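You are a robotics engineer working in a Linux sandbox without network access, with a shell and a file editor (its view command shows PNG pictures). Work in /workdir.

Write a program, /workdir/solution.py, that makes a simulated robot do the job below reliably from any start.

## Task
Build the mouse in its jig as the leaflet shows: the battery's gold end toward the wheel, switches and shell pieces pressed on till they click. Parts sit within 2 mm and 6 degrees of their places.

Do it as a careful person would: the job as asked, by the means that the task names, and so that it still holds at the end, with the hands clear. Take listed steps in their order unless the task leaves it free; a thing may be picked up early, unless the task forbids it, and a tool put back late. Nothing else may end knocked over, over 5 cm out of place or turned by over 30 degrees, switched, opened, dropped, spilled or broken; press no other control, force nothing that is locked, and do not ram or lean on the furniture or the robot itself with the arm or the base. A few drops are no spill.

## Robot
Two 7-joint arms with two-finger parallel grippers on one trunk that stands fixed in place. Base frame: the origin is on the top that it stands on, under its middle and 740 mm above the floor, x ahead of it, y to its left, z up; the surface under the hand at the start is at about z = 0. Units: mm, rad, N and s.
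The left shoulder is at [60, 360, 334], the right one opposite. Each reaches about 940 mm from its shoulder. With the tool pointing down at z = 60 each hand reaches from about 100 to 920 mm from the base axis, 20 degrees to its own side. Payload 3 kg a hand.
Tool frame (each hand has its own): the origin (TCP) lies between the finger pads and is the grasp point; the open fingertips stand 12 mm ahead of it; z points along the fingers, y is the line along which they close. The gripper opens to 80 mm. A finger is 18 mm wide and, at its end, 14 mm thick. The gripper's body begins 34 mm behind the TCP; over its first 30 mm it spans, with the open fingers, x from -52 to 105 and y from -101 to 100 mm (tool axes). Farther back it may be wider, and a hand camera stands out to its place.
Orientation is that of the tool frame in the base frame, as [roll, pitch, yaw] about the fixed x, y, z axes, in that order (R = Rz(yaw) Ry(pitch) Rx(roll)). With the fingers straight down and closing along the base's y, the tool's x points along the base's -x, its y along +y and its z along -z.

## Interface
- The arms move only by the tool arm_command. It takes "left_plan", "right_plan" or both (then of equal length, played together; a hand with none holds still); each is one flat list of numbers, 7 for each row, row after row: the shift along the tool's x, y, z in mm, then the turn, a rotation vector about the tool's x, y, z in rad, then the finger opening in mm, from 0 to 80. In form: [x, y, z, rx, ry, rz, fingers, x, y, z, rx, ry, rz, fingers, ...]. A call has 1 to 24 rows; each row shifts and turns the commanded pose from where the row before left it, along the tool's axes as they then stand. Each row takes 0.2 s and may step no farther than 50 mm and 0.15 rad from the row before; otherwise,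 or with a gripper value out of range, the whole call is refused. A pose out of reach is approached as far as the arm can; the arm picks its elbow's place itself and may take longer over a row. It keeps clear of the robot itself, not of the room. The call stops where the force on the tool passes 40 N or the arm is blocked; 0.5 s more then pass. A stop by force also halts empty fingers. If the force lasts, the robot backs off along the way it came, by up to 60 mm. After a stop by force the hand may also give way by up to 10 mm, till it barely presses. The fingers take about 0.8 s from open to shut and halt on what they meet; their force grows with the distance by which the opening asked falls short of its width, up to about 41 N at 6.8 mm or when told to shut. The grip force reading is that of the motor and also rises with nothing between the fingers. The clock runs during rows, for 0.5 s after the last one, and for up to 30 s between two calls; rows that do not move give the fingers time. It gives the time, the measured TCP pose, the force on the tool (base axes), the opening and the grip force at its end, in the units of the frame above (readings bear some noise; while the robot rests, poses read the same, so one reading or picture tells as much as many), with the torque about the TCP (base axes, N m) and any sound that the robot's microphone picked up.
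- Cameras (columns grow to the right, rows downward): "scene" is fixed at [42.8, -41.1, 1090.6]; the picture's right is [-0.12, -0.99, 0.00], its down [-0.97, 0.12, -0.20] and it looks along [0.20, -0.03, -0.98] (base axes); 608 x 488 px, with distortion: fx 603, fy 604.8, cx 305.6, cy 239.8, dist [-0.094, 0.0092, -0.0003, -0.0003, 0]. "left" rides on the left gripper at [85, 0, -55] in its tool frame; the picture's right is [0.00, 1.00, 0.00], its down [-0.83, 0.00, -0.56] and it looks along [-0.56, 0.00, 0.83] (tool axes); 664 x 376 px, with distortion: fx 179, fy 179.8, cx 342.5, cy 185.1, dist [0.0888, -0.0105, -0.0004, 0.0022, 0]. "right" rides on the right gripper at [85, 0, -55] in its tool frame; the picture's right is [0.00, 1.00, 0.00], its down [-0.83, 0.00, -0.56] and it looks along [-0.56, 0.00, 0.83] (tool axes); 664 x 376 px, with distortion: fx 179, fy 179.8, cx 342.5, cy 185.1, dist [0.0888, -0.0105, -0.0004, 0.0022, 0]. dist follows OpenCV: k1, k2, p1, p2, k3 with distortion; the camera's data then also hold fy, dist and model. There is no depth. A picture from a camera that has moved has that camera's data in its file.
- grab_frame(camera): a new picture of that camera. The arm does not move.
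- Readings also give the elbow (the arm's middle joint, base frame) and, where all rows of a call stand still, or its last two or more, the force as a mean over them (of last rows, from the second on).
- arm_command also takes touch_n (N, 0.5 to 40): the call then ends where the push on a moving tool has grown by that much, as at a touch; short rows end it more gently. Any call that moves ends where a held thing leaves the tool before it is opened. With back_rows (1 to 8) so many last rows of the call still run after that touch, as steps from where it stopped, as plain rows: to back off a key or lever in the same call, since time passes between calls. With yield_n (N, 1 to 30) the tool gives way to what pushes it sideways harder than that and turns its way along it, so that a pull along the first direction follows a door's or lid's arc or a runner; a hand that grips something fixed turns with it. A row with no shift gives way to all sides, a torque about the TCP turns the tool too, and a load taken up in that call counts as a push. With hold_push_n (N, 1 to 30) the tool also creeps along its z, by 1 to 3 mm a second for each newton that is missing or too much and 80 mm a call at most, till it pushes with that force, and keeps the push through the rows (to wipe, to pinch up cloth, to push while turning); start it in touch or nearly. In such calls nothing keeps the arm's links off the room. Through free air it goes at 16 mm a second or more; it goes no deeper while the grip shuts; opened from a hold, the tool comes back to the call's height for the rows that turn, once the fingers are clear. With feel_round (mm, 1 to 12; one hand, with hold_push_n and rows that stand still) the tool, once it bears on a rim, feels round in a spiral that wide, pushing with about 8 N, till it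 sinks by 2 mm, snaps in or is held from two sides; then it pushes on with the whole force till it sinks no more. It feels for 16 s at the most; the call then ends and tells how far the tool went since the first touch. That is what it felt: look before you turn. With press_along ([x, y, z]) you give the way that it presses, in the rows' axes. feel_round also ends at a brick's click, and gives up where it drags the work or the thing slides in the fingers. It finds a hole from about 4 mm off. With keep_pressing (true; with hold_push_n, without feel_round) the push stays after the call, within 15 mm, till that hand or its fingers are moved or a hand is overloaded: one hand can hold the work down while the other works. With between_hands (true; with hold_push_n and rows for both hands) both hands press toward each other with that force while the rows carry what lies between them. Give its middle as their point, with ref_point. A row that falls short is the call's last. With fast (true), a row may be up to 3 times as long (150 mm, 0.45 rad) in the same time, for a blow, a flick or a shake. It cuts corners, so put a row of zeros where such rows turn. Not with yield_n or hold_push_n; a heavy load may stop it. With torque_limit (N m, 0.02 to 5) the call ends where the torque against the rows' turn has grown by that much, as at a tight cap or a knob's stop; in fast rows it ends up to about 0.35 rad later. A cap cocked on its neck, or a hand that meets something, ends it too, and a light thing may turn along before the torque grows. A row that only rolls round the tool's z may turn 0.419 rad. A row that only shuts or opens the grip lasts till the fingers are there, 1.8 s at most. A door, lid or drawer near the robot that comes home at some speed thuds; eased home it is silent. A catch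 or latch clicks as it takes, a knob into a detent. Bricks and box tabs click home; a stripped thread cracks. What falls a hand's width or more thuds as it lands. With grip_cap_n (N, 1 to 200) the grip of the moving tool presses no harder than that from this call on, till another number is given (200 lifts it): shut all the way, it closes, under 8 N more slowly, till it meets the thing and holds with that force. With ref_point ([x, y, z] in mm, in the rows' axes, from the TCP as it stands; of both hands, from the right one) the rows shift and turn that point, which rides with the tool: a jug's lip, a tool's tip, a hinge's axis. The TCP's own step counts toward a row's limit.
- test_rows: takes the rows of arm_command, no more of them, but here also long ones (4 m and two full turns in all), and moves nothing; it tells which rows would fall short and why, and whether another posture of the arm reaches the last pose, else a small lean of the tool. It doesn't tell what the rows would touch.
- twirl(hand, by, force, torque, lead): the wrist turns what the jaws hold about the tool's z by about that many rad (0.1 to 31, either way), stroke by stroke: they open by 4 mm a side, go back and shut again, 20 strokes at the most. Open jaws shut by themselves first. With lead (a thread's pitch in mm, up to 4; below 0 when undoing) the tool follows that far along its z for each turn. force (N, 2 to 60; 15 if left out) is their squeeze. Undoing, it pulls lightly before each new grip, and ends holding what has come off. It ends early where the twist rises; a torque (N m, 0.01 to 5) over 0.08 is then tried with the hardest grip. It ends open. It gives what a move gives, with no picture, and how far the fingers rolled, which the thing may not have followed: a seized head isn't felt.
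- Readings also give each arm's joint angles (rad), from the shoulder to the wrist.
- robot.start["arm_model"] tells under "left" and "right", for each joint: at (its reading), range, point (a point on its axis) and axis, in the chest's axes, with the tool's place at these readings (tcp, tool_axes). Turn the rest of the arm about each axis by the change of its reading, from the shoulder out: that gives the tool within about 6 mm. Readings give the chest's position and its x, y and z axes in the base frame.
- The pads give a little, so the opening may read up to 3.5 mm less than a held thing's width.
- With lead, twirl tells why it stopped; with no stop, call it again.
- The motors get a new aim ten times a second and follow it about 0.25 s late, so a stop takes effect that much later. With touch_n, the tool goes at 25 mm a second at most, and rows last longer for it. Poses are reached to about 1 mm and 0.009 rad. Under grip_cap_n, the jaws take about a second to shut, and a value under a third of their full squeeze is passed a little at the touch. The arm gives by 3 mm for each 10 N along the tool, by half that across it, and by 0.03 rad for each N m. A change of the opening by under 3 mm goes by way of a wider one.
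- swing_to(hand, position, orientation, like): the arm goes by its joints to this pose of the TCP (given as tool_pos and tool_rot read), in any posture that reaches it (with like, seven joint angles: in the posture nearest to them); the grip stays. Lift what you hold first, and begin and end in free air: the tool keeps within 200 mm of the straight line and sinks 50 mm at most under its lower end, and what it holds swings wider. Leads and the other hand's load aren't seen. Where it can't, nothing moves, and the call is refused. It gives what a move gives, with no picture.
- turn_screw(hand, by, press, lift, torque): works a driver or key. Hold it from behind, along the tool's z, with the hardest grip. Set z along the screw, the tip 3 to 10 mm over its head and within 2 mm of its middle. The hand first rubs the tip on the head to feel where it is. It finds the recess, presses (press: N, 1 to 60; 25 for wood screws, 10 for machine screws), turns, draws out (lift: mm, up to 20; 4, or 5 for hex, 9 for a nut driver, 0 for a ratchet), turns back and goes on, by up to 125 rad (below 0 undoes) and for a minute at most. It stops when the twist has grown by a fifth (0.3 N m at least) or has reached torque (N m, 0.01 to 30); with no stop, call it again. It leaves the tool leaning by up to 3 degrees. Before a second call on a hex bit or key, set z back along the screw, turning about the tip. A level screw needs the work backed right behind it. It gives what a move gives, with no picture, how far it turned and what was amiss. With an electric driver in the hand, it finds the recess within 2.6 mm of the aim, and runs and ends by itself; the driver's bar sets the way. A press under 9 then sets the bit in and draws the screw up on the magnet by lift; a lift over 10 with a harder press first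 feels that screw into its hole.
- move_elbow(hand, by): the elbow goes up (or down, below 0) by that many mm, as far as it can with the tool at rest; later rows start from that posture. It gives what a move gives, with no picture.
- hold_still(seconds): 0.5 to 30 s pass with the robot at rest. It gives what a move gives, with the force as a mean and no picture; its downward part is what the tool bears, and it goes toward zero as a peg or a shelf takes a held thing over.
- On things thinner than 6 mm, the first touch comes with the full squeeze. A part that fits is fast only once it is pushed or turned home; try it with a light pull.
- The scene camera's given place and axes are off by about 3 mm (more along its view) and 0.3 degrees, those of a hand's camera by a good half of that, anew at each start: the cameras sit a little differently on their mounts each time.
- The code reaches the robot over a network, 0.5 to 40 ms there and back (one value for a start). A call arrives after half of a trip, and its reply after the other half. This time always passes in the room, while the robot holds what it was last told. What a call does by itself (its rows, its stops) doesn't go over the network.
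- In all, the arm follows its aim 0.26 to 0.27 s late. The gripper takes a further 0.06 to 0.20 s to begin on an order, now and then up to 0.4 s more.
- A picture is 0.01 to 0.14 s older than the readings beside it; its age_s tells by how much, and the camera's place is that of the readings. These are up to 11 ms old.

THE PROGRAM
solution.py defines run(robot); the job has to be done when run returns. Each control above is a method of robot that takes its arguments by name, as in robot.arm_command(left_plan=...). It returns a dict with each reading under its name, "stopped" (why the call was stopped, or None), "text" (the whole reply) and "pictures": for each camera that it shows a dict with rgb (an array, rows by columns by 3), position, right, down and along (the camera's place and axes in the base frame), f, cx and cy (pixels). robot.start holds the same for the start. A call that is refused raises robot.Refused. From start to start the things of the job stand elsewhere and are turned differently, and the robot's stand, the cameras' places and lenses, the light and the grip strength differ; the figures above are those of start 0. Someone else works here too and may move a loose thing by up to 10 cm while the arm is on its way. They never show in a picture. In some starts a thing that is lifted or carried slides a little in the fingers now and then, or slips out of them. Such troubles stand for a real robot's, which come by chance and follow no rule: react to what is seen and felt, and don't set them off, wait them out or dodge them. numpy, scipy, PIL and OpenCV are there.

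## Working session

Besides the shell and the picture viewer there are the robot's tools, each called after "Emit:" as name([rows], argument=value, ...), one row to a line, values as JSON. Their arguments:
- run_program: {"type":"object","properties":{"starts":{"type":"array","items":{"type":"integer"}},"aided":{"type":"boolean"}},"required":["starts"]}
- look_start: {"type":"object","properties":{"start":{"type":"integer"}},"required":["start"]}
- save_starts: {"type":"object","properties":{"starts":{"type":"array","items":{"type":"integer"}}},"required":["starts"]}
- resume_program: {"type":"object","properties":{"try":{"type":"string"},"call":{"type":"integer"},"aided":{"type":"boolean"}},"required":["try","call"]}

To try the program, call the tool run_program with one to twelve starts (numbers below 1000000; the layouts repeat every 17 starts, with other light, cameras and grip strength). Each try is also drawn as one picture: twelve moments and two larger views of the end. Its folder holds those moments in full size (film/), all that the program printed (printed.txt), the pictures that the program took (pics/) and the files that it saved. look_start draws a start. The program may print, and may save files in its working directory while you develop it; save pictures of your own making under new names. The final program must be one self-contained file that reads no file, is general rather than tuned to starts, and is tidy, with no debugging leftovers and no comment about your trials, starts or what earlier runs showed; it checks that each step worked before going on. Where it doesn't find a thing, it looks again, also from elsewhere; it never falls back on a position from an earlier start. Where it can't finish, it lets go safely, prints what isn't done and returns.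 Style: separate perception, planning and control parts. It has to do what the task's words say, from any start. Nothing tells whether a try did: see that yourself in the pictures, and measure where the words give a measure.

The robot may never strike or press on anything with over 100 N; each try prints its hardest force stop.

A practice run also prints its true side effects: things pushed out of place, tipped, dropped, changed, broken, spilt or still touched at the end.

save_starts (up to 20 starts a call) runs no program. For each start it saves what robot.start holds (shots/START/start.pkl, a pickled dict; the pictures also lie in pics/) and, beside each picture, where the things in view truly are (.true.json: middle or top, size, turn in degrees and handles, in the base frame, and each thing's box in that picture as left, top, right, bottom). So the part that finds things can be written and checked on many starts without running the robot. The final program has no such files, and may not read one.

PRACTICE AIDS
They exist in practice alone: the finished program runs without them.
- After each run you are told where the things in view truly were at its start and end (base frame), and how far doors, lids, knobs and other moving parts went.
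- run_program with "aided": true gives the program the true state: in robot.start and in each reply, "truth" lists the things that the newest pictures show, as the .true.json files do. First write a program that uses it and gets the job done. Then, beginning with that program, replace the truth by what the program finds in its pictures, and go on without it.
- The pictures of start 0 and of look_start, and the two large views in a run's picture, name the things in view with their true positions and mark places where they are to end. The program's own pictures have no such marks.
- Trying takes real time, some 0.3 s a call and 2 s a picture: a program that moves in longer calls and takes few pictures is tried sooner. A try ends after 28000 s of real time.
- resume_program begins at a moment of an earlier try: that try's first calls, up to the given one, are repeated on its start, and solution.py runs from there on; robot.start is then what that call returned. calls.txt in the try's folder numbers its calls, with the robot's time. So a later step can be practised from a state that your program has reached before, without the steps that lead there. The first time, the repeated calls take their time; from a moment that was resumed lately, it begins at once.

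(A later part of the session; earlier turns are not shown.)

```bash
cd /workdir && cat src/62_builder.py
```

```text
# =============================================================================
# CONTROL: building the mouse
# =============================================================================

class Builder:
    """Fits the parts one after the other, and makes sure of each."""

    def __init__(self, robot):
        readings = dict(robot.start)
        chest = np.array(readings["chest position"])
        room = Room([readings["arm_model"][side]["point"][0] + chest for side in ("left", "right")])
        self.arms = left, right = [Arm(robot, side, readings, room) for side in ("left", "right")]
        left.other, right.other = right, left
        self.bench = Bench(room)
        self.planner = Planner(self.bench, self.arms)
        self.scout = Scout(robot, self.arms, self.bench, self.planner)
        self.placed = None

    def pick(self, find, step):
        approach = self.planner.pick(find, step)
        if approach is None:
            raise Setback("there is no room to grasp it")
        arm, tool = approach.arm, approach.path[-1]
        arm.other.park()
        arm.opening = approach.opening
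        arm.follow(approach, 2)
        tool = shifted(tool, Z * max(0.3 - self.bench.finger_height(tool[None], approach.opening)[0], 0))
        picture = arm.picture()
        again = find_near(find.kind, [picture], find.pose, self.bench.scenery([find]), sway=(0, 0, 0.1), leeway=TIGHT)
        print('  again', round(again.quality, 2), round(drift(again, find, picture.pose), 2), 'cost', round(approach.cost, 1))
        if again.quality < 0.25 and not find.steady or drift(again, find, picture.pose) > 1.5:
            find.sure = False
            arm.travel(approach.path[0])
            raise Setback("it is no longer where it was seen")
        if not self.grasp(arm, tool, approach, find):
            find.sure = False
            arm.travel(*approach.path[1::-1], step=20)
            raise Setback("the fingers missed it")
        self.scout.forget(find)
        arm.travel(shifted(tool, 20 * Z), raised(tool), step=20)
        return arm

    @staticmethod
    def grasp(arm, tool, approach, find):
        """Closes the fingers on a part at a tool pose close ahead, and tells whether they hold it."""
        arm.travel(backed(tool, 15), rest=2)
        arm.glide(backed(tool, 12))
        arm.glide(tool)
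        if np.linalg.norm(arm.force) > 8:
            print('  bumped', arm.force)
            arm.reach.refused.append(arm.joints)
            return False
        arm.set_fingers(0, GRIP)
        print('  grasp', arm.side, dstr(arm.pose, tool), 'width', arm.width, 'of', round(approach.width, 1), arm.force)
        if abs(arm.width - approach.width + 1) > 2.5 or arm.width < EMPTY:
            arm.set_fingers(approach.opening)
            return False
        error = apply(inverse(tool), arm.pose[:3, 3]) * (1, 0, 1)
        arm.held = Find(find.kind, shifted(inverse(tool) @ find.pose, -error))
        return True

    def find_held(self, arm, pictures):
        leeway = (2, 0.5, 2, 0.01, 0.1, 0.01) if len(pictures) > 1 else TIGHT
        find = find_near(arm.held.kind, pictures, arm.held.pose, self.bench.things(), arm.side, (4, 2, 4), (0.1, 0.4, 0.1), leeway)
        print('  held', len(pictures), dstr(find.pose, arm.held.pose, find.kind.shape.centre), round(find.evidence), round(find.quality, 2), arm.width)
        return find

    def has_slid(self, arm):
        return drift(self.find_held(arm, [arm.picture()]), arm.held, arm.camera.mount) > 1.2

    def meet(self, hold, visit, stages=None):
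        visit.arm.park()
        hold.arm.swing(hold.postures[-1], hold.path[-1])
        visit.arm.follow(visit, stages)

    def inspect(self, arm):
        """Measures with both hands' cameras how the part lies in the fingers."""
        pictures = [arm.picture()]
        for _ in range(2):
            cameras = [apply(inverse(picture.hands[arm.side][1]), picture.pose[:3, 3]) for picture in pictures]
            self.meet(*needed(self.planner.inspection(arm, cameras), "it cannot be shown to the other hand"))
            pictures.append(arm.other.picture())
            arm.other.travel(backed(arm.other.aim, STAND_OFF))
        arm.held = self.find_held(arm, pictures)

    def pass_on(self, give, take):
        giver, taker = give.arm, take.arm
        taker.opening = take.opening
        self.meet(give, take, 2)
        giver.held = self.find_held(giver, [giver.picture(), taker.picture()])
        part = Find(giver.held.kind, giver.pose @ giver.held.pose)
        if not self.grasp(taker, part.pose @ take.grasp, take, part):
            taker.travel(backed(taker.aim, 20), backed(taker.aim, STAND_OFF), step=20)
            raise Setback("the other hand missed it")
        giver.release()
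        giver.travel(backed(giver.aim, 20), backed(giver.aim, STAND_OFF), step=20)
        return taker

    def lay_down(self, arm, step):
        lay = needed(self.planner.laying(arm, step), "it cannot be laid down")
        arm.other.park()
        arm.follow(lay, 1)
        arm.travel(shifted(lay.path[-1], 6 * Z), rest=1)
        arm.move(shifted(lay.path[-1], -3 * Z), step=0.8, touch_n=2)
        place = apply(arm.pose, arm.held.centre)
        arm.release()
        arm.travel(backed(arm.aim, 20), raised(backed(arm.aim, 20)), step=15)
        return place

    def fetch(self, step):
        """Gets the part into a hand, held so that it can be seated; gives that hand's way to the seat."""
        arm = next((arm for arm in self.arms if arm.held), None)
        doubtful = arm is not None
        for _ in range(6):
            arm = arm or self.pick(self.scout.locate(step.kind), step)
            if doubtful or step.kind in STEMMED or self.has_slid(arm):
                self.inspect(arm)
            approach = self.planner.seating(arm, step)
            if approach:
                return approach
            meeting = self.planner.meeting(arm, step)
            if meeting:
                arm, doubtful = self.pass_on(*meeting), True
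            else:
                self.scout.examine(self.lay_down(arm, step))
                arm, doubtful = None, False
        raise Setback("no grasp was found with which it can be seated")

    def seat(self, step, approach):
        arm = approach.arm
        goal = twin_nearest(step.kind, self.bench.goal(step), approach.path[-1] @ arm.held.pose)
        arm.other.park()
        arm.follow(approach, 1)
        arm.travel(shifted(goal, Z * (step.lead + 8)) @ inverse(arm.held.pose), rest=1)
        print('  hover', LOG.n, arm.side, pstr(inverse(arm.held.pose)))
        if self.has_slid(arm):
            raise Setback("it slid in the fingers")
        arm.clicked = arm.other.clicked = False
        self.insert(arm, step, goal)
        if step.clicks and not step.drop and not arm.clicked:
            arm.move(shifted(goal, -6 * Z) @ inverse(arm.held.pose), step=0.7, touch_n=12)
            print('   push', dstr(arm.pose @ arm.held.pose, goal, step.foot), arm.clicked)
        self.placed = step
        arm.release()
        self.lift_off(arm)

    @staticmethod
    def lift_off(arm):
        arm.travel(*(shifted(arm.aim, height * Z) for height in (1, 3, 6, 12, 20)), raised(shifted(arm.aim, 20 * Z)))

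    def insert(self, arm, step, goal):
        """Lowers the part till it touches, again and again round the place, till it sinks into its seat."""
        tool, target = goal @ inverse(arm.held.pose), apply(goal, step.foot)
        hole, error = Hole(), np.zeros(3)
        for attempt in range(18):
            aim = hole.likeliest() - error
            arm.glide(shifted(tool, aim + Z * (step.lead + 1.5)))
            arm.move(shifted(tool, aim + Z * (step.drop - 1.5)), step=0.7, touch_n=min(4 + 2 * attempt, 8))
            foot = apply(arm.pose @ arm.held.pose, step.foot) - target
            print('   poke', foot @ self.bench.base[:3, :3], arm.clicked, arm.width)
            if arm.clicked or foot[2] < max(step.lead - 2, (step.lead + step.drop) / 2):
                return
            hole.missed(foot)
            error += 0.4 * ((foot - aim) * (1, 1, 0) - error)
        raise Setback("it did not go into its seat")

    def press(self, step, height):
        """Presses a part, which stands about this far above its place, home with the shut fingers."""
        approach = needed(self.planner.pressing(step), "there is no room to press it")
        arm, tool = approach.arm, approach.path[-1]
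        arm.other.park()
        arm.opening = 0.0
        arm.follow(approach, 1)
        arm.travel(shifted(tool, Z * (height + 8)), rest=2)
        arm.move(shifted(tool, -6 * Z), step=0.85, touch_n=12 if step.clicks else 6)
        print('   press', dstr(arm.pose, tool), arm.clicked, apply(inverse(self.bench.base), tool[:3, 3]))
        self.lift_off(arm)

    def fit(self, step):
        """Puts a part in its place, presses it home if need be, and makes sure that it sits there."""
        print(LOG.n, step.kind.name, dump(self), clock())
        if self.placed is not step:
            self.seat(step, self.fetch(step))
        for pressed in range(3):
            for find in self.scout.checks(step):
                goal, clicked = Find(step.kind, self.bench.goal(step)), any(arm.clicked for arm in self.arms)
                offset, angle = np.linalg.norm(find.centre - goal.centre), separation(find.pose, goal.pose)[1]
                if find.quality > 0.3 and (clicked and offset < 3 if step.clicks else offset < 1.7 and angle < 0.1):
                    self.bench.fitted[step] = goal if step.clicks else find
                    return
                if step.clicks and find.quality > 0.5:
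                    break
            if find.quality < 0.45 or offset > 6 or angle > 0.3 or pressed == 2:
                break
            self.press(step, offset)
        self.placed, self.scout.last_seen = None, goal.centre
        raise Setback("it does not sit in its place")

    def recover(self):
        """Brings both hands into free air."""
        for arm in sorted(self.arms, key=lambda arm: arm.held is not None):
            arm.aim = arm.pose
            if arm.lost_at is not None:
                self.scout.last_seen, arm.lost_at = arm.lost_at, None
            if separation(arm.pose, arm.other.pose)[0] < STAND_OFF:
                arm.move(backed(arm.aim, STAND_OFF), step=20)
            elif arm.pose[2, 3] < CARRY_HEIGHT - 5:
                arm.move(raised(arm.aim), step=15)

    def persist(self, job, tries):
        """Tries a job till it works; the last setback is passed on."""
        for _ in range(tries - 1):
            try:
                return job()
            except Setback as reason:
                print('!!', LOG.n, reason)
                with contextlib.suppress(Setback):
                    self.recover()
        return job()

    def build(self):
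        self.persist(self.scout.find_board, 3)
        self.scout.survey()
        for step in STEPS:
            self.persist(functools.partial(self.fit, step), 8)

    def finish(self):
        """Lays down what is still held and takes the hands away."""
        self.recover()
        for arm in self.arms:
            if arm.held:
                self.lay_down(arm, self.bench.unfitted()[0])
        for arm in self.arms:
            arm.park()


def run(robot):
    builder = Builder(robot)
    try:
        builder.build()
        print("The mouse is built.")
    except Setback as reason:
        names = [step.kind.name for step in builder.bench.unfitted()]
        print(f"Stopped at the {names[0]}: {reason}. Not fitted: {', '.join(names)}.")
    try:
        builder.persist(builder.finish, 3)
    except Setback as reason:
        print(f"The hands could not be taken away: {reason}.")
```

```bash
cd /workdir && cat src/44_plan.py
```

```text
CARRY_HEIGHT = 110.0
RELEASE = 4.0
STAND_OFF = 80.0
PASSING_COST = 2.0
DEAD_END = 12.0


@dataclass(eq=False)
class Approach:
    """How an arm comes to a tool pose: it swings to the start of `path`, then goes straight along it."""
    arm: object
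    postures: np.ndarray
    path: list
    cost: float
    width: float = 0.0
    opening: float = 0.0
    grasp: np.ndarray = None
    lift: np.ndarray = None


def backed(tool, distance):
    return shifted(tool, -distance * tool[:3, 2])


def raised(tool, height=CARRY_HEIGHT):
    return shifted(tool, Z * max(height - tool[2, 3], 0))


def way_to_grasp(tool):
    """Comes down from the middle of the table, where there is most room."""
    return [shifted(raised(backed(tool, 35)), X * np.clip(300 - tool[0, 3], -20, 70)), backed(tool, 35), tool]


def levelled(tools):
    """The tool poses, each tipped by a few degrees about the fingertips so that both come equally near the ground."""
    angles = np.clip(np.arctan2(tools[:, 2, 1], -tools[:, 2, 2]), -0.15, 0.15)
    return tools @ np.array([turned_about(np.eye(4), X * angle, 0.8 * TIP * Z) for angle in angles])


def way_to_seat(tool):
    return [raised(tool), shifted(tool, 30 * Z), tool]


def leaning(tools):
    return 2.5 * (1 + tools[..., 2, 2])


def cheapest(options):
    best = min(options, key=lambda option: option.cost, default=None)
    return best if best and np.isfinite(best.cost) else None


def least(costs, count):
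    order = np.argsort(costs)[:count]
    return order[np.isfinite(costs[order])]


def camera_tools(target, distance, directions, prices):
    """Tool poses whose camera sees the target from the given directions, and their costs."""
    cameras = np.array([pose(tool_axes(-d, np.cross(d, Z)), target + distance * d) for d in directions])
    aims = np.array([pose(turn(X * up) @ turn(Y * aside)) for up, aside in ((-0.3, 0), (-0.3, 0.55), (-0.3, -0.55), (0.05, 0), (-0.5, 0))])
    tools = cameras[:, None, None] @ np.array(spins(Z, 12))[:, None] @ aims @ inverse(CAMERA_MOUNT)
    return tools.reshape(-1, 4, 4), (np.repeat(prices, 12)[:, None] + (0, 0.1, 0.1, 0.15, 0.3)).ravel()


class Hole:
    """Where a seat may lie round its expected place, given where the part has failed to go in."""

    def __init__(self):
        self.places = lattice(0.1, 2, 2, 0)
        self.belief = (1 + np.square(self.places).sum(1) / 0.5) ** -2.5
        self.overlap = np.exp(-np.square(self.places[:, None] - self.places).sum(-1) / 0.2)

    def likeliest(self):
        return self.places[(self.overlap @ self.belief).argmax()]

    def missed(self, place):
        self.belief *= 1 - 0.9 * np.exp(-np.square(self.places - place)[:, :2].sum(1) / 0.15)


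class Planner:
    """Chooses grasps, passes between the hands, and places to look from."""

    def __init__(self, bench, arms):
        self.bench, self.arms = bench, arms
        self.random = np.random.default_rng(1)
        self.seat_grasps = functools.cache(self.seat_grasps)

    @staticmethod
    def approaches(arm, paths, costs, others=None):
        if not len(paths):
            return []
        postures, strains = arm.reach.postures([path[::-1] for path in paths], others, arm.joints)
        return [Approach(arm, track[::-1], path, cost + strain)
                for track, path, cost, strain in zip(postures, paths, costs, strains)]

    def hand_clearance(self, tools):
        """How far the hand stays from the room and from a safe height over all loose parts."""
        balls = apply_each(tools, HAND_BALLS[:, :3])
        return (np.minimum(self.bench.room.distance(balls), balls[..., 2] - LOOSE_TOP) - HAND_BALLS[:, 3]).min(1)

    def seat_grasps(self, step):
        """For each arm, the grasps with which it can set the part in its place."""
        grasps, twins = grasps_of(step.kind), np.array(step.kind.symmetries)
        tools = (self.bench.goal(step, step.drop) @ twins[:, None] @ grasps.poses).reshape(-1, 4, 4)
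        number = np.tile(np.arange(len(grasps.costs)), len(twins))
        costs = self.bench.crowding(tools, grasps.widths[number] + RELEASE, self.bench.loose)
        costs += grasps.costs[number] + leaning(tools)
        chosen, result = least(costs, 90), {}
        for arm in self.arms:
            best = np.full(len(grasps.costs), np.inf)
            options = self.approaches(arm, [way_to_seat(tool) for tool in tools[chosen]], costs[chosen])
            np.minimum.at(best, number[chosen], [option.cost for option in options])
            result[arm] = Grasps(grasps.poses, grasps.widths, best)
        return result

    def pick_options(self, grasps, without):
        """Of the grasps on a loose part (tool poses here), those with room: their numbers, openings and costs."""
        narrow = self.bench.crowding(grasps.poses, grasps.widths + RELEASE, without) + 0.4
        free = np.flatnonzero(np.isfinite(narrow))
        grasps, narrow = grasps[free], narrow[free]
        wide = self.bench.crowding(grasps.poses, grasps.widths + 2 * RELEASE, without)
        return free, grasps.widths + RELEASE * (1 + (wide < narrow)), np.minimum(wide, narrow) + grasps.costs + 0.6 * leaning(grasps.poses)

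    def picks(self, arm, find, grasps, openings, costs):
        """The best of the options that the arm can come to, as a list of one or none."""
        tools, costs = grasps.poses, costs + arm.reach.awkwardness(grasps.poses)
        order, best = least(costs, 600), []
        for chosen in np.split(order, range(40, len(order), 40)):
            if best and best[0].cost < costs[chosen[0]] + 0.8:
                break
            for distance in (5, 11, 20):
                chosen = chosen[np.isfinite(self.bench.crowding(tools[chosen] @ pose(None, -distance * Z), openings[chosen], [find]))]
            found = self.approaches(arm, [way_to_grasp(tool) for tool in tools[chosen]], costs[chosen])
            for approach, i in sorted(zip(found, chosen), key=lambda pair: pair[0].cost):
                if approach.cost < (best[0].cost if best else np.inf) and self.bench.way_is_clear(*approach.path[::-1]):
                    approach.width, approach.opening, approach.lift = grasps.widths[i], openings[i], shifted(tools[i], 18 * Z)
                    if not self.bench.way_is_clear(tools[i], approach.lift, approach.path[0]):
                        approach.lift = approach.path[1]
                    best = [approach]
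        return best

    def pick(self, find, step):
        """The best way to pick a part up so that it can be seated, at once or by the other hand."""
        grasps, twins, seats = grasps_of(find.kind), np.array(find.kind.symmetries), self.seat_grasps(step)
        tools = (find.pose @ twins[:, None] @ grasps.poses).reshape(-1, 4, 4)
        downward = np.flatnonzero(tools[:, 2, 2] < -0.5)
        number = downward % len(grasps.costs)
        options = Grasps(levelled(tools[downward]), grasps.widths[number], grasps.costs[number])
        free, openings, costs = self.pick_options(options, [find])
        options, number = options[free], number[free]
        found = [pick for arm in self.arms for pick in self.picks(arm, find, options, openings, costs + seats[arm].costs[number])]
        if not found or cheapest(found).cost > 5:
            for arm in self.arms:
                onward = np.full(len(grasps.costs), DEAD_END)
                for i in list(dict.fromkeys(number[least(costs + arm.reach.awkwardness(options.poses), len(costs))]))[:260]:
                    onward[i] = self.takings(arm, grasps.poses[i], grasps.widths[i], step).costs.min(initial=DEAD_END)
                found += self.picks(arm, find, options, openings, costs + PASSING_COST + onward[number])
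        return cheapest(found)

    def makeshift_pick(self, find):
        """Any way to get hold of a part that lies awkwardly, good enough to carry it to a free spot."""
        skin = apply(find.pose, find.kind.shape.skin)
        tools = np.tile(pose(None, (*find.centre[:2], skin[:, 2].max() + 8)), (12000, 1, 1))
        angles = self.random.uniform((-np.pi, -0.8, -0.45), (np.pi, 0.8, 0.45), (len(tools), 3))
        tools[:, :3, :3] = Rotation.from_euler("ZYX", angles).as_matrix() @ DOWN
        tools = tools[self.bench.ground_gap(apply_each(tools, BODY_MARKS)).min(1) > -0.5 * find.kind.shape.radius]
        if not len(tools):
            return None
        tools = self.random.choice(tools, 40000)
        spots = self.random.uniform((-8, 0, 5), (8, 0, 11), (len(tools), 3))
        tools[:, :3, 3] = self.random.choice(skin, len(tools)) - np.einsum("nij,nj->ni", tools[:, :3, :3], spots)
        options = makeshift_grasps(find, tools[apply_each(tools, FINGER_MARKS)[..., 2].min(1) > skin[:, 2].min() - 1])
        free, openings, costs = self.pick_options(options, [])
        return cheapest([pick for arm in self.arms for pick in self.picks(arm, find, options[free], openings, costs)])

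    def takings(self, giver, grasp, width, step):
        """The grasps with which the other hand can take a held part over and then seat it."""
        seats, twins = self.seat_grasps(step)[giver.other], np.array(step.kind.symmetries)
        seats = seats[least(seats.costs, max(8, 80 // len(twins)))]
        poses = (twins[:, None] @ seats.poses).reshape(-1, 4, 4)
        widths, costs = np.tile(seats.widths, len(twins)), np.tile(seats.costs, len(twins))
        for taken in np.unique(widths):
            fingers, rest = gaps_between_hands(inverse(grasp) @ poses[widths == taken], width + RELEASE, taken + 1.5 * RELEASE)
            costs[widths == taken] += crowding(fingers - 0.4, rest)
        return Grasps(poses, widths, costs)

    def seating(self, arm, step):
        """How the arm brings a part that it holds to where it may be let go."""
        goal = self.bench.goal(step, step.drop)
        tools = goal @ np.array(step.kind.symmetries) @ inverse(arm.held.pose)
        costs = self.bench.crowding(tools, arm.width + RELEASE + 1, slack=1.2) + leaning(tools)
        chosen = least(costs, 12)
        return cheapest(self.approaches(arm, [way_to_seat(tool) for tool in tools[chosen]], costs[chosen]))

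    def pressing(self, step):
        """How to bring a shut hand's tips onto a part, right over its foot."""
        goal = self.bench.goal(step)
        skin, foot = apply(goal, step.kind.shape.skin), apply(goal, step.foot)
        tools, costs = [], []
        for spin, shift in itertools.product(spins(Z, 4), lattice(1.5, 15, 15, 0)):
            tool = pose((goal @ spin)[:3, :3] @ DOWN, foot + shift)
            local = apply(inverse(tool), skin)
            under = np.flatnonzero((np.abs(local[:, :2]) < (8, 14)).all(1))
            if len(under):
                first = skin[under[local[under, 2] < local[under, 2].min() + 0.4]]
                tools.append(tool @ pose(None, Z * (local[under, 2].min() - TIP)))
                costs.append(0.3 * np.linalg.norm((first.mean(0) - foot)[:2]) + 0.03 * np.linalg.norm(shift))
        tools = np.array(tools)
        costs = costs + self.bench.crowding(tools, 0, slack=0.7)
        chosen = least(costs, 20)
        return cheapest([option for arm in self.arms for option in self.approaches(
            arm, [way_to_seat(tool) for tool in tools[chosen]], costs[chosen] + 0.001 * np.linalg.norm(foot - arm.pose[:3, 3]))])

    def laying(self, arm, step):
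        """How to lay a held part on a free spot of the board so that it can then be grasped better."""
        kind, found = step.kind, []
        spot = self.bench.free_spot()
        for up in kind.rests + kind.shape.rests + [-arm.held.pose[2, :3]]:
            parts = np.array([lying(kind, up, heading, spot) for heading in np.arange(24) * np.pi / 12])
            twins = (parts[:, None] @ np.array(kind.symmetries)).reshape(-1, 4, 4)
            tools = pose(None, Z) @ twins @ inverse(arm.held.pose)
            drops = np.maximum(-self.bench.finger_height(tools, arm.width + RELEASE), 0)
            tools[:, 2, 3] += drops
            costs = self.bench.crowding(tools, arm.width + RELEASE, slack=0.7) + 0.5 * leaning(tools) + drops
            chosen = least(costs, 30)
            lay = cheapest(self.approaches(arm, [way_to_seat(tool) for tool in tools[chosen]], costs[chosen]))
            if lay:
                pick = self.pick(Find(kind, shifted(lay.path[-1], -Z) @ arm.held.pose), step)
                lay.cost += (pick.cost if pick else 3 * DEAD_END) + self.random.uniform(0, 1)
                found.append(lay)
        return cheapest(found)

    def rendezvous(self, holder, guest_tool):
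        """Approaches that bring the holder's hand, and the other hand to a pose in its tool frame, together."""
        own = np.tile(np.eye(4), (4000, 1, 1))
        own[:, :3, :3] = Rotation.random(len(own), self.random).as_matrix()
        places = self.random.uniform((70, 20, 75), (130, 140, 160), (len(own), 3))
        places[::2, 0] *= -1
        own[:, :3, 3] = apply(self.bench.jig, places)
        tools, costs = {holder: own, holder.other: own @ guest_tool}, 0.006 * places[:, 2]
        for arm, tool in tools.items():
            room = np.minimum(self.hand_clearance(tool), self.hand_clearance(tool @ pose(None, -STAND_OFF * Z)))
            easy = unit((0.25, -np.sign(arm.kin.shoulder[1]), -1))
            costs += np.where(room > 15, 1 - tool[:, :3, 2] @ easy, np.inf)
        chosen = least(costs, 40)
        pairs = zip(*(self.approaches(arm, [[backed(t, STAND_OFF), backed(t, 40), t] for t in tool[chosen]], costs[chosen] / 4)
                      for arm, tool in tools.items()))
        for hold, visit in sorted(pairs, key=lambda pair: pair[0].cost + pair[1].cost):
            if hold.cost + visit.cost < 4 and all(
                    a.arm.reach.clearance(a.postures, b.arm.kin.balls(b.postures[-1])[0], hand=False).min() > 0
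                    for a, b in ((hold, visit), (visit, hold))):
                return hold, visit
        return None

    def meeting(self, giver, step):
        """Where the hands meet to pass a part on: the giver's approach and the taker's, or None."""
        takings = self.takings(giver, inverse(giver.held.pose), giver.width, step)
        for i in least(takings.costs, 6):
            pair = self.rendezvous(giver, giver.held.pose @ takings.poses[i])
            if pair:
                take = pair[1]
                take.width, take.opening, take.grasp = takings.widths[i], takings.widths[i] + 1.5 * RELEASE, takings.poses[i]
                return pair
        return None

    def inspection(self, holder, cameras):
        """How to show a held part to the other hand from a side that the given cameras (tool frame) do not see it from.

        Gives the holder's approach and the viewer's, or None.
        """
        held, shape = holder.held, holder.held.kind.shape
        rays = apply(held.pose, thinned(shape.skin, shape.radius / 3))[:, None, None] + ASPECTS[:, None] * np.geomspace(2, 100, 14)[:, None]
        hidden = np.any([box_distance(rays, *box) < 0 for box in hand_boxes(holder.width + 1)], axis=(0, 3)).mean(0)
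        breadth = np.abs(ASPECTS @ held.pose[:3, :3] @ shape.normals.T) @ shape.areas
        repeated = sum(ramp(np.abs(ASPECTS @ unit(camera - held.centre)), 0.4, 1) for camera in cameras)
        prices = 3 * hidden + 3 * repeated - 2 * breadth / breadth.max()
        tools, costs = camera_tools(held.centre, 78 + shape.radius, ASPECTS, prices)
        chosen = least(costs + np.square(tools[:, 2, 2] + 0.2), 600)
        gaps = gaps_between_hands(tools[chosen], holder.width, holder.other.width)
        for i in chosen[np.minimum(*gaps) > 18][:40:5]:
            pair = self.rendezvous(holder, tools[i])
            if pair:
                return pair
        return None

    def viewpoint(self, target, distance, merit):
        """How to bring a camera to look at the target; `merit` gives a cost for each direction from the target."""
        directions = ASPECTS[ASPECTS[:, 2] > 0.25]
        tools, costs = map(np.concatenate, zip(*(camera_tools(target, distance + further, directions, merit(directions) + further / 70)
                                                 for further in (0, 35, 80))))
        costs = np.where(self.hand_clearance(tools) > 14, costs + 0.2 * leaning(tools), np.inf)
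        costs += np.exp(-(self.bench.room.distance(apply_each(tools, HAND_BALLS[:, :3])) - HAND_BALLS[:, 3]).min(1) / 25)
        found = []
        for arm in self.arms:
            own = costs + 0.1 * np.linalg.norm(turn_vector(tools[:, :3, :3] @ arm.pose[:3, :3].T), axis=1)
            own += 0.001 * np.linalg.norm(target - arm.pose[:3, 3])
            chosen = least(own, 2500)
            for batch in (chosen[:16], chosen[16:200:4], chosen[200:900:10], chosen[900::20]):
                if len(batch) and not (found and cheapest(found).cost < own[batch[0]] + 0.5):
                    options = self.approaches(arm, [[tool] for tool in tools[batch]], own[batch])
                    found += [option for option in options if np.isfinite(option.cost)]
        return cheapest(found)
```

```bash
cd /workdir && cat src/61_scout.py src/42_grasp.py
```

```text
# =============================================================================
# CONTROL: looking for things
# =============================================================================

CLOSE = 105.0
FAR = 180.0
# The hand's heading and lean, and where the jig then lies in the tool frame.
CALIBRATION_VIEWS = ((0.3, -0.3, ((55, 100, 79), (95, 0, 79), (55, -100, 79))),
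                     (-1.3, 0, ((0, 0, 79), (50, 0, 137), (20, 60, 97))),
                     (-2.8, -0.3, ((55, 100, 79), (95, 0, 79), (55, -100, 79), (20, 0, 79))))


def from_above(directions):
    return 4 * (1 - directions[:, 2])


class Scout:
    """Carries the hands' cameras about and keeps the bench up to date."""

    def __init__(self, robot, arms, bench, planner):
        self.robot, self.arms, self.bench, self.planner = robot, arms, bench, planner
        self.last_seen = None

    def clear_view(self):
        for arm in self.arms:
            high = raised(pose(DOWN, arm.pose[:3, 3]), 340)
            arm.move(high, shifted(high, X * min(450 - high[0, 3], 0)))
        for arm in sorted(self.arms, key=lambda arm: -arm.pose[1, 3] * np.sign(arm.kin.shoulder[1])):
            arm.park()

    def overviews(self):
        """Pictures of the whole table: from the scene camera, then from each hand held high."""
        data = self.robot.grab_frame(camera="scene")["pictures"]["scene"]
        yield Picture(data, stated_pose(data))
        for arm in self.arms:
            arm.travel(pose(turn(Y * 0.4) @ DOWN, arm.aim[:3, 3] * (0.95, 0.25, 0.75)))
            picture = arm.picture()
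            arm.park()
            yield picture

    def find_board(self):
        """Finds the jig, and by its pins the true places of the hands' cameras."""
        self.clear_view()
        self.bench.set_jig(needed(next((jig for jig in map(find_jig, self.overviews()) if jig is not None), None),
                                  "the jig was not found"))
        self.bench.set_jig(needed(find_jig(self.look(self.bench.jig[:3, 3], from_above, 200)), "the jig was not found"))
        for arm in self.arms:
            arm.other.park()
            if self.calibrate(arm) < 15:
                raise Setback("the jig's pins were not found")

    def calibrate(self, arm):
        shots, side = [], np.sign(arm.kin.shoulder[1])
        for heading, lean, places in CALIBRATION_VIEWS:
            rotation = turn(Z * side * heading) @ turn(Y * lean) @ DOWN
            tools = np.array([raised(pose(rotation, self.bench.jig[:3, 3] - rotation @ place), 85) for place in places])
            for tool in tools[self.planner.hand_clearance(tools) > 10]:
                approach = cheapest(self.planner.approaches(arm, [[tool]], [0], arm.other.balls))
                if approach:
                    arm.follow(approach)
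                    shots.append(arm.shot())
        jig, sightings = arm.camera.calibrate(shots, self.bench.jig)
        self.bench.set_jig(jig)
        print('  calibrated', arm.side, sightings, pstr(jig), pstr(arm.camera.error))
        return sightings

    def look(self, target, merit, distance):
        for attempt in range(4):
            approach = self.planner.viewpoint(target, distance, merit)
            try:
                if approach:
                    approach.arm.other.park()
                    approach.arm.follow(approach)
                    return approach.arm.picture()
            except Setback as e:
                print('  !!', e, approach.postures)
                approach.arm.move(shifted(approach.arm.aim, 30 * Z))
        raise Setback("no camera can be brought there")

    def look_aside(self, target, pictures, marks=None, without=()):
        """A close picture at a clear angle to the others, from where the marks are not hidden."""
        marks = np.r_[target[:2], self.bench.level(target) + 2][None] if marks is None else marks

        def cost(directions):
            angles = np.arccos(np.clip(directions @ unit([p.pose[:3, 3] - target for p in pictures]).T, -1, 1))
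            return 3 * np.square(angles - 1).sum(1) + 1.5 * self.bench.hiding(marks, directions, without)

        return self.look(target, cost, CLOSE)

    def look_twice(self, find, target):
        above = self.look(target, from_above, CLOSE)
        return [above, self.look_aside(target, [above], find.marks, [find])]

    def examine(self, place):
        """Looks closely at a place and notes the parts that lie there."""
        pictures = [self.look(place, from_above, CLOSE)]
        ground, kinds = GroundMap(pictures[0], self.bench), dict.fromkeys(step.kind for step in self.bench.unfitted())
        for spot in itertools.islice(iter(lambda: ground.spot_at(place), None), 3):
            find = None
            for count, any_way in ((2, False), (3, False), (3, True))[:3 if spot.weight > 35 else 1]:
                if len(pictures) < count:
                    pictures.append(self.look_aside(place, pictures))
                find = ground.identify(spot, pictures, kinds, any_way) if not any_way else max(find, ground.identify(spot, pictures, kinds, any_way), key=merit)
                if find and find.quality > 0.72:
                    break
            print('  examined', LOG.n, place.round(), round(spot.weight), len(pictures), any_way, find and (find.kind.name, find.centre.round(1), round(float(find.quality), 2)))
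            if find is None:
                break
            find.sure = np.linalg.norm(find.centre - place) < 20
            self.bench.loose.append(find)
        return ground

    def search(self, wanted, start, half_width=390):
        """Looks over the table, from the start outward, as long as `wanted` names kinds."""
        hunt = Hunt(self.bench, start, half_width)
        while wanted() and len(hunt.examined) < 30:
            (promise, place), target = hunt.best_lead(wanted()), hunt.next_target()
            if place is None and target is None:
                return
            try:
                if promise > 1.2 or target is None:
                    hunt.examined.append(place)
                    hunt.add(self.examine(place), place)
                else:
                    hunt.give_up(target)
                    hunt.add(GroundMap(self.look(target, from_above, FAR), self.bench), target)
            except Setback as reason:
                print('  !! search', reason)
                continue

    def survey(self):
        """Finds all the parts. The wheel comes in a stand, where it is looked at when its turn comes."""
        self.bench.loose = [Find(WHEEL, self.bench.jig @ WHEEL_STAND)]
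        self.last_seen = self.bench.jig[:3, 3]
        self.search(self.bench.missing, self.last_seen)

    def review(self, find):
        """Measures a loose part anew, and forgets it if it is no longer there."""
        fresh = find_near(find.kind, self.look_twice(find, find.centre), find.pose, self.bench.scenery([find]))
        print('  review', LOG.n, dstr(fresh.pose, find.pose, find.kind.shape.centre), round(fresh.quality, 2))
        self.forget(find)
        if fresh.quality > 0.6:
            fresh.sure, fresh.steady = True, mismatch(find.kind, fresh.pose, find.pose) < 1.5
            self.bench.loose.append(fresh)

    def forget(self, find):
        self.bench.loose.remove(find)
        self.last_seen = find.centre

    def locate(self, kind):
        """A loose part of this kind, seen from close by."""
        def known():
            return [find for find in self.bench.loose if find.kind is kind]

        for half_width in (390, 560, None):
            while known() and not known()[-1].sure:
                self.review(known()[-1])
            if known():
                return known()[-1]
            if half_width is None:
                raise Defeat("it was not found")
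            over_mouse = np.linalg.norm((self.last_seen - self.bench.base[:3, 3])[:2]) < 70
            if over_mouse:
                self.search_mouse(kind)
            self.search(lambda: [] if known() else [kind], self.last_seen, half_width)
            if not known() and not over_mouse:
                self.search_mouse(kind)

    def search_mouse(self, kind):
        """Looks for a part that has fallen onto the mouse."""
        middle = apply(self.bench.base, DECK * Z)
        pictures = [self.look(middle, from_above, CLOSE)]
        places = [place for place in apply(self.bench.base, lattice(20, 30, 60, 0)) if has_colours(pictures[0], place + DECK * Z, kind)]
        finds = []
        for place in sorted(places, key=lambda place: np.linalg.norm(place - self.last_seen)):
            while len(pictures) < 3:
                pictures.append(self.look_aside(middle, pictures, middle[None] + 20 * Z))
            finds += [find_lying(kind, pictures, place + height * Z, 14, self.bench.things(), True) for height in (4, 15)]
            print('  in mouse', LOG.n, [(apply(inverse(self.bench.base), f.centre).round(), round(float(f.quality), 2)) for f in finds[-2:]])
            if max(find.quality for find in finds) > 0.7:
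                break
        find = max((find for find in finds if find.quality > 0.5), key=merit, default=None)
        if find:
            find.sure = True
            self.bench.loose.append(find)

    def checks(self, step):
        """Finds the mouse, which has some play in the jig, and the newest part in it: from two sides, then from four."""
        part = Find(step.kind, self.bench.goal(step))
        target = (part.centre + self.bench.base[:3, 3]) / 2
        pictures = self.look_twice(part, target)
        for count in (2, 4):
            while len(pictures) < count:
                pictures.append(self.look_aside(target, pictures, part.marks))
            others = [(HOLDERS, self.bench.jig), (step.kind.shape, part.pose)]
            mouse = find_near(self.bench.mouse(), pictures, self.bench.base, others, reach=(3, 3, 0), sway=(0, 0, 0.031),
                              leeway=(1, 1, 0.01, 1e-4, 1e-4, 0.03), fine=True)
            self.bench.move_base(mouse.pose)
            find = find_near(step.kind, pictures, self.bench.goal(step), self.bench.things())
            print('  base', LOG.n, pstr(inverse(self.bench.jig) @ mouse.pose), round(mouse.quality, 2), 'placed', dstr(inverse(mouse.pose) @ find.pose, inverse(mouse.pose) @ self.bench.goal(step), step.kind.shape.centre), round(find.quality, 2), truly(find))
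            yield find
@dataclass
class Grasps:
    """Tool poses in a part's frame, with the part's width between the pads and a cost for each."""
    poses: np.ndarray
    widths: np.ndarray
    costs: np.ndarray

    def __getitem__(self, chosen):
        return Grasps(self.poses[chosen], self.widths[chosen], self.costs[chosen])


@functools.cache
def grasps_of(kind):
    found = []
    for point, span, cost in kind.holds:
        axes = tool_axes(np.cross(span, np.cross(span, Z)), span)
        local = apply(inverse(pose(axes, point)), kind.shape.skin)
        reach = np.linalg.norm(span) / 2 + 1.5
        core = local[(np.hypot(local[:, 0], local[:, 2]) < max(2 + reach / 6, np.hypot(local[:, 0], local[:, 2]).min() + 1)) & (np.abs(local[:, 1]) < reach), 1]
        width, middle = np.ptp(core), (core.min() + core.max()) / 2
        local[:, 1] -= middle
        for angle, depth, aside in itertools.product(np.arange(24) * np.pi / 12, (0, 4, 8, 9.5), (0, -5.5, 5.5)):
            offset = pose(turn(Y * angle)) @ pose(None, (-aside, 0, -depth))
            x, y, z = apply(inverse(offset), local).T
            beyond = np.abs(y) - width / 2
            if ((np.abs(x) < 9.7) & (z < TIP + 0.5) & (beyond > 0.9) & (beyond < 19)).any() or z.min() < -30:
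                continue
            on_pad = (np.abs(x) < 8.5) & (z < TIP) & (z > -5) & (np.abs(beyond) < 0.8)
            patches = [np.c_[x, z][on_pad & (side * y > 0)] for side in (-1, 1)]
            if min(map(len, patches)) == 0:
                continue
            spread = max(np.sqrt(patch.var(0).sum()) for patch in patches)
            bite = min(TIP - patch[:, 1].min() for patch in patches)
            price = cost + 1.5 / (1 + spread) + 1.5 * np.exp(-bite / 2.5) + 0.04 * abs(aside)
            found += [(pose(axes, point + axes[:, 1] * middle) @ offset @ flip, width, price) for flip in spins(Z, 2)]
    return Grasps(*map(np.array, zip(*found)))


def makeshift_grasps(find, tools):
    """Centres the fingers on whatever lies between them at these poses: the poses that would hold it, widths and costs."""
    points, found = np.float32(apply(find.pose, thinned(find.kind.shape.skin, max(1, find.kind.shape.radius / 18)))).T, []
    for batch in np.array_split(tools, 1 + len(tools) // 200):
        back = np.float32(np.linalg.inv(batch))
        x, y, z = (back[:, :3, :3] @ points + back[:, :3, 3:]).transpose(1, 0, 2)

        def span(values, chosen):
            return np.where(chosen, values, 999).min(1), np.where(chosen, values, -999).max(1)

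        inset = np.where(z > -6, np.minimum(9 - np.abs(x), TIP - z), -9)
        (low, high), inner, outer = (span(y, inset > margin) for margin in (0, 2, -1.5))
        width, sides = high - low, [(inset > 0) & (np.abs(y - side[:, None]) < 0.7) for side in (low, high)]
        apart = [np.maximum(np.maximum(a[0] - b[1], b[0] - a[1]), 0) for a, b in ([span(v, side) for side in sides] for v in (x, z))]
        skew, wedge = np.hypot(*apart) / np.maximum(width + 4, 1), (np.ptp(outer, axis=0) - width) / 3
        bite = inset.max(1)
        costs = 3 * skew + 3 * wedge + 3 * np.exp(-np.maximum(bite, 0) / 2.5)
        batch = batch.copy()
        batch[:, :3, 3] += batch[:, :3, 1] * (low + high)[:, None] / 2
        fine = (inner[1] - inner[0] > 1.6) & (width < 68) & (skew < 0.5) & (wedge < 0.5)
        found.append((batch[fine], width[fine], costs[fine]))
    return Grasps(*map(np.concatenate, zip(*found)))


def thinned(points, spacing):
    return points[np.unique(np.round(points / spacing), axis=0, return_index=True)[1]]


def gaps_to_boxes(x, y, z, boxes):
    """For each row of points, the least distance to any of the boxes, down to -1 inside them."""
    least = np.inf
    for middle, half in zip(np.float32(boxes.mean(1)), np.float32(np.ptp(boxes, axis=1) / 2 - 1)):
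        squares = sum(np.square(np.maximum(np.abs(v - m) - h, 0)) for v, m, h in zip((x, y, z), middle, half))
        least = np.minimum(least, squares.min(1, initial=1e6))
    return np.sqrt(least) - 1


def gaps_to_points(tools, openings, points, fingers):
    """For each tool pose, how far its fingers, or else its body, stay from the points."""
    gaps, points = [np.zeros(0)], np.float32(points).T
    for first in range(0, len(tools), 32):
        batch = np.float32(np.linalg.inv(tools[first:first + 32]))
        x, y, z = (batch[:, :3, :3] @ points + batch[:, :3, 3:]).transpose(1, 0, 2)
        if fingers:
            y = np.abs(y) - np.float32(openings[first:first + 32, None] / 2)
        gaps.append(gaps_to_boxes(x, y, z, FINGER_BOXES if fingers else BODY_BOXES))
    return np.concatenate(gaps)


def gaps_between_hands(relative, opening, other_opening):
    """For each pose of the other tool in this tool's frame, the gap between the hands' fingers and between the rest."""
    theirs = relative[:, :3, :3].transpose(0, 2, 1)
    mine = np.broadcast_to(np.eye(3), theirs.shape)
    axes = np.concatenate([mine, theirs, unit(np.cross(mine[:, :, None], theirs[:, None]).reshape(-1, 9, 3) + 1e-6)], 1)
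    local = axes @ relative[:, :3, :3]
    a, b = hand_boxes(opening), hand_boxes(other_opening)
    middles = np.float32(axes @ a.mean(1).T)[..., None], np.float32(local @ b.mean(1).T + axes @ relative[:, :3, 3:])[:, :, None]
    halves = np.float32(np.abs(axes) @ np.ptp(a, axis=1).T)[..., None], np.float32(np.abs(local) @ np.ptp(b, axis=1).T)[:, :, None]
    gaps = (np.abs(middles[0] - middles[1]) - halves[0] / 2 - halves[1] / 2).max(1)
    count = 2 * len(FINGER_BOXES)
    return gaps[:, :count, :count].min((1, 2)), np.minimum(gaps[:, count:].min((1, 2)), gaps[:, :, count:].min((1, 2)))


def crowding(finger_gaps, body_gaps):
    """The cost of passing near things; infinite where there is no room."""
    cost = 2 * np.exp(-np.maximum(finger_gaps, 0) / 0.8) + 2 * np.exp(-np.maximum(body_gaps, 0) / 4)
    return np.where((finger_gaps > 0.4) & (body_gaps > 2), cost, np.inf)


class Bench:
    """What is known to stand on the table."""

    def __init__(self, room):
        self.room = room
        self.jig = self.base = None
        self.loose = []
        self.fitted = {}

    def set_jig(self, jig):
        self.jig = self.base = jig
        self.room.leaflet_foot = jig @ LEAFLET_FOOT

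    def goal(self, step, height=0.0):
        """The pose of a part at its place, or above it. What stands on the circuit board follows that board."""
        frame = self.base
        if step.place[2] > DECK + PLATE - 0.1 and STEPS[1] in self.fitted:
            board = self.fitted[STEPS[1]].pose
            frame = pose(tool_axes(Z, board[:3, 1]), (*board[:2, 3], frame[2, 3]))
        return frame @ pose(None, step.place + height * Z)

    def things(self, without=()):
        parts = [(find.kind.shape, find.pose) for find in [*self.loose, *self.fitted.values()] if find not in without]
        return [(BASE.shape, self.base), (HOLDERS, self.jig)] + parts

    def scenery(self, without=()):
        return self.things(without) + [(BOARD_RIM, self.jig)]

    def mouse(self):
        """The base with the parts in it, as one rigid thing."""
        members = [(BASE.shape, self.base)] + [(find.kind.shape, find.pose) for find in self.fitted.values()]
        solids = [(apply(inverse(self.base) @ at, shape.vertices), shape.triangles, shape.colours) for shape, at in members]
        return Kind("mouse", BASE.clarity, Shape(solids), [])

    def move_base(self, base):
        for find in self.fitted.values():
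            find.pose = base @ inverse(self.base) @ find.pose
        self.base = base

    def unfitted(self):
        return [step for step in STEPS if step not in self.fitted]

    def missing(self):
        """The kinds of which fewer have been found than are still needed."""
        return [kind for kind in KINDS
                if sum(step.kind is kind for step in self.unfitted()) > sum(find.kind is kind for find in self.loose)]

    def hiding(self, targets, directions, without=()):
        """For each direction, the share of the targets that known things hide from there."""
        rays = targets[:, None, None] + directions[:, None] * np.arange(4, 70, 2)[:, None]
        skins = cKDTree(np.concatenate([apply(at, shape.skin) for shape, at in self.things(without)]))
        return ((skins.query(rays, distance_upper_bound=1.3)[0] < 1.3) | (self.ground_gap(rays) < 0)).any(2).mean(0)

    def level(self, points):
        """The height of the board or the table under the points."""
        local = apply(inverse(self.jig), points)[..., :2]
        return self.jig[2, 3] + np.where(box_distance(local, BOARD_LOW[:2], BOARD_HIGH[:2]) < 0, 0, BOARD_LOW[2])

    def free_spot(self):
        """A place on the board, handy for both arms and far from everything."""
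        spots = apply(self.jig, lattice(10, 190, 70, 0) + (0, 70, 0))
        taken = cKDTree(np.concatenate([apply(at, shape.vertices) for shape, at in self.things()]))
        return spots[(np.minimum(taken.query(spots)[0], 60) - 0.1 * np.linalg.norm(spots - (340, 0, 0), axis=1)).argmax()]

    def ground_gap(self, points):
        local = apply(inverse(self.jig), points)
        return np.minimum.reduce([box_distance(local, BOARD_LOW, BOARD_HIGH), local[..., 2] - BOARD_LOW[2],
                                  self.room.distance(points)])

    def way_is_clear(self, *tools):
        """Whether the hand's body passes the room and the ground along straight ways through these poses of one attitude."""
        tools = np.concatenate([np.linspace(a, b, 2 + int(separation(a, b)[0] / 12)) for a, b in zip(tools, tools[1:])])
        near = (self.room.distance(apply_each(tools, HAND_BALLS[:, :3])) - HAND_BALLS[:, 3]).min(1) < 35
        return bool(self.ground_gap(apply(tools[0], BODY_SKIN)).min() > 1.5
                    and all(self.room.distance(apply(tool, BODY_SKIN)).min() > 3 for tool in tools[near]))

    def finger_height(self, tools, openings):
        marks = FINGER_MARKS + np.sign(FINGER_MARKS) * Y * np.reshape(openings, (-1, 1, 1)) / 2
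        return self.ground_gap(apply_each(tools, marks)).min(1)

    def crowding(self, tools, openings, without=(), slack=0.0):
        """The cost of having a hand at each of these poses, which lie near one another. Fingers may brush the ground."""
        openings = np.broadcast_to(openings, len(tools))
        gaps = np.full((2, len(tools)), -1.0)
        alive = np.flatnonzero(tools[:, 2, 2] < -0.3)
        gaps[0, alive] = self.finger_height(tools[alive], openings[alive]) + 1.0
        alive = alive[gaps[0, alive] > 0]
        gaps[1, alive] = self.ground_gap(apply_each(tools[alive], BODY_MARKS)).min(1)
        alive = alive[gaps[1, alive] > 0]
        if len(alive):
            points = np.concatenate([apply(at, shape.skin) for shape, at in self.things(without)])
            distances = cKDTree(tools[alive, :3, 3]).query(points)[0]
            near = points[distances < openings.max() / 2 + 36]
            gaps[0, alive] = np.minimum(gaps[0, alive], gaps_to_points(tools[alive], openings[alive], near, True))
            alive = alive[gaps[0, alive] > -slack]
            far = thinned(points[distances < 160], 4)
            gaps[1, alive] = np.minimum(gaps[1, alive], gaps_to_points(tools[alive], None, far, False) - 2)
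        return crowding(gaps[0] + slack, gaps[1])
```

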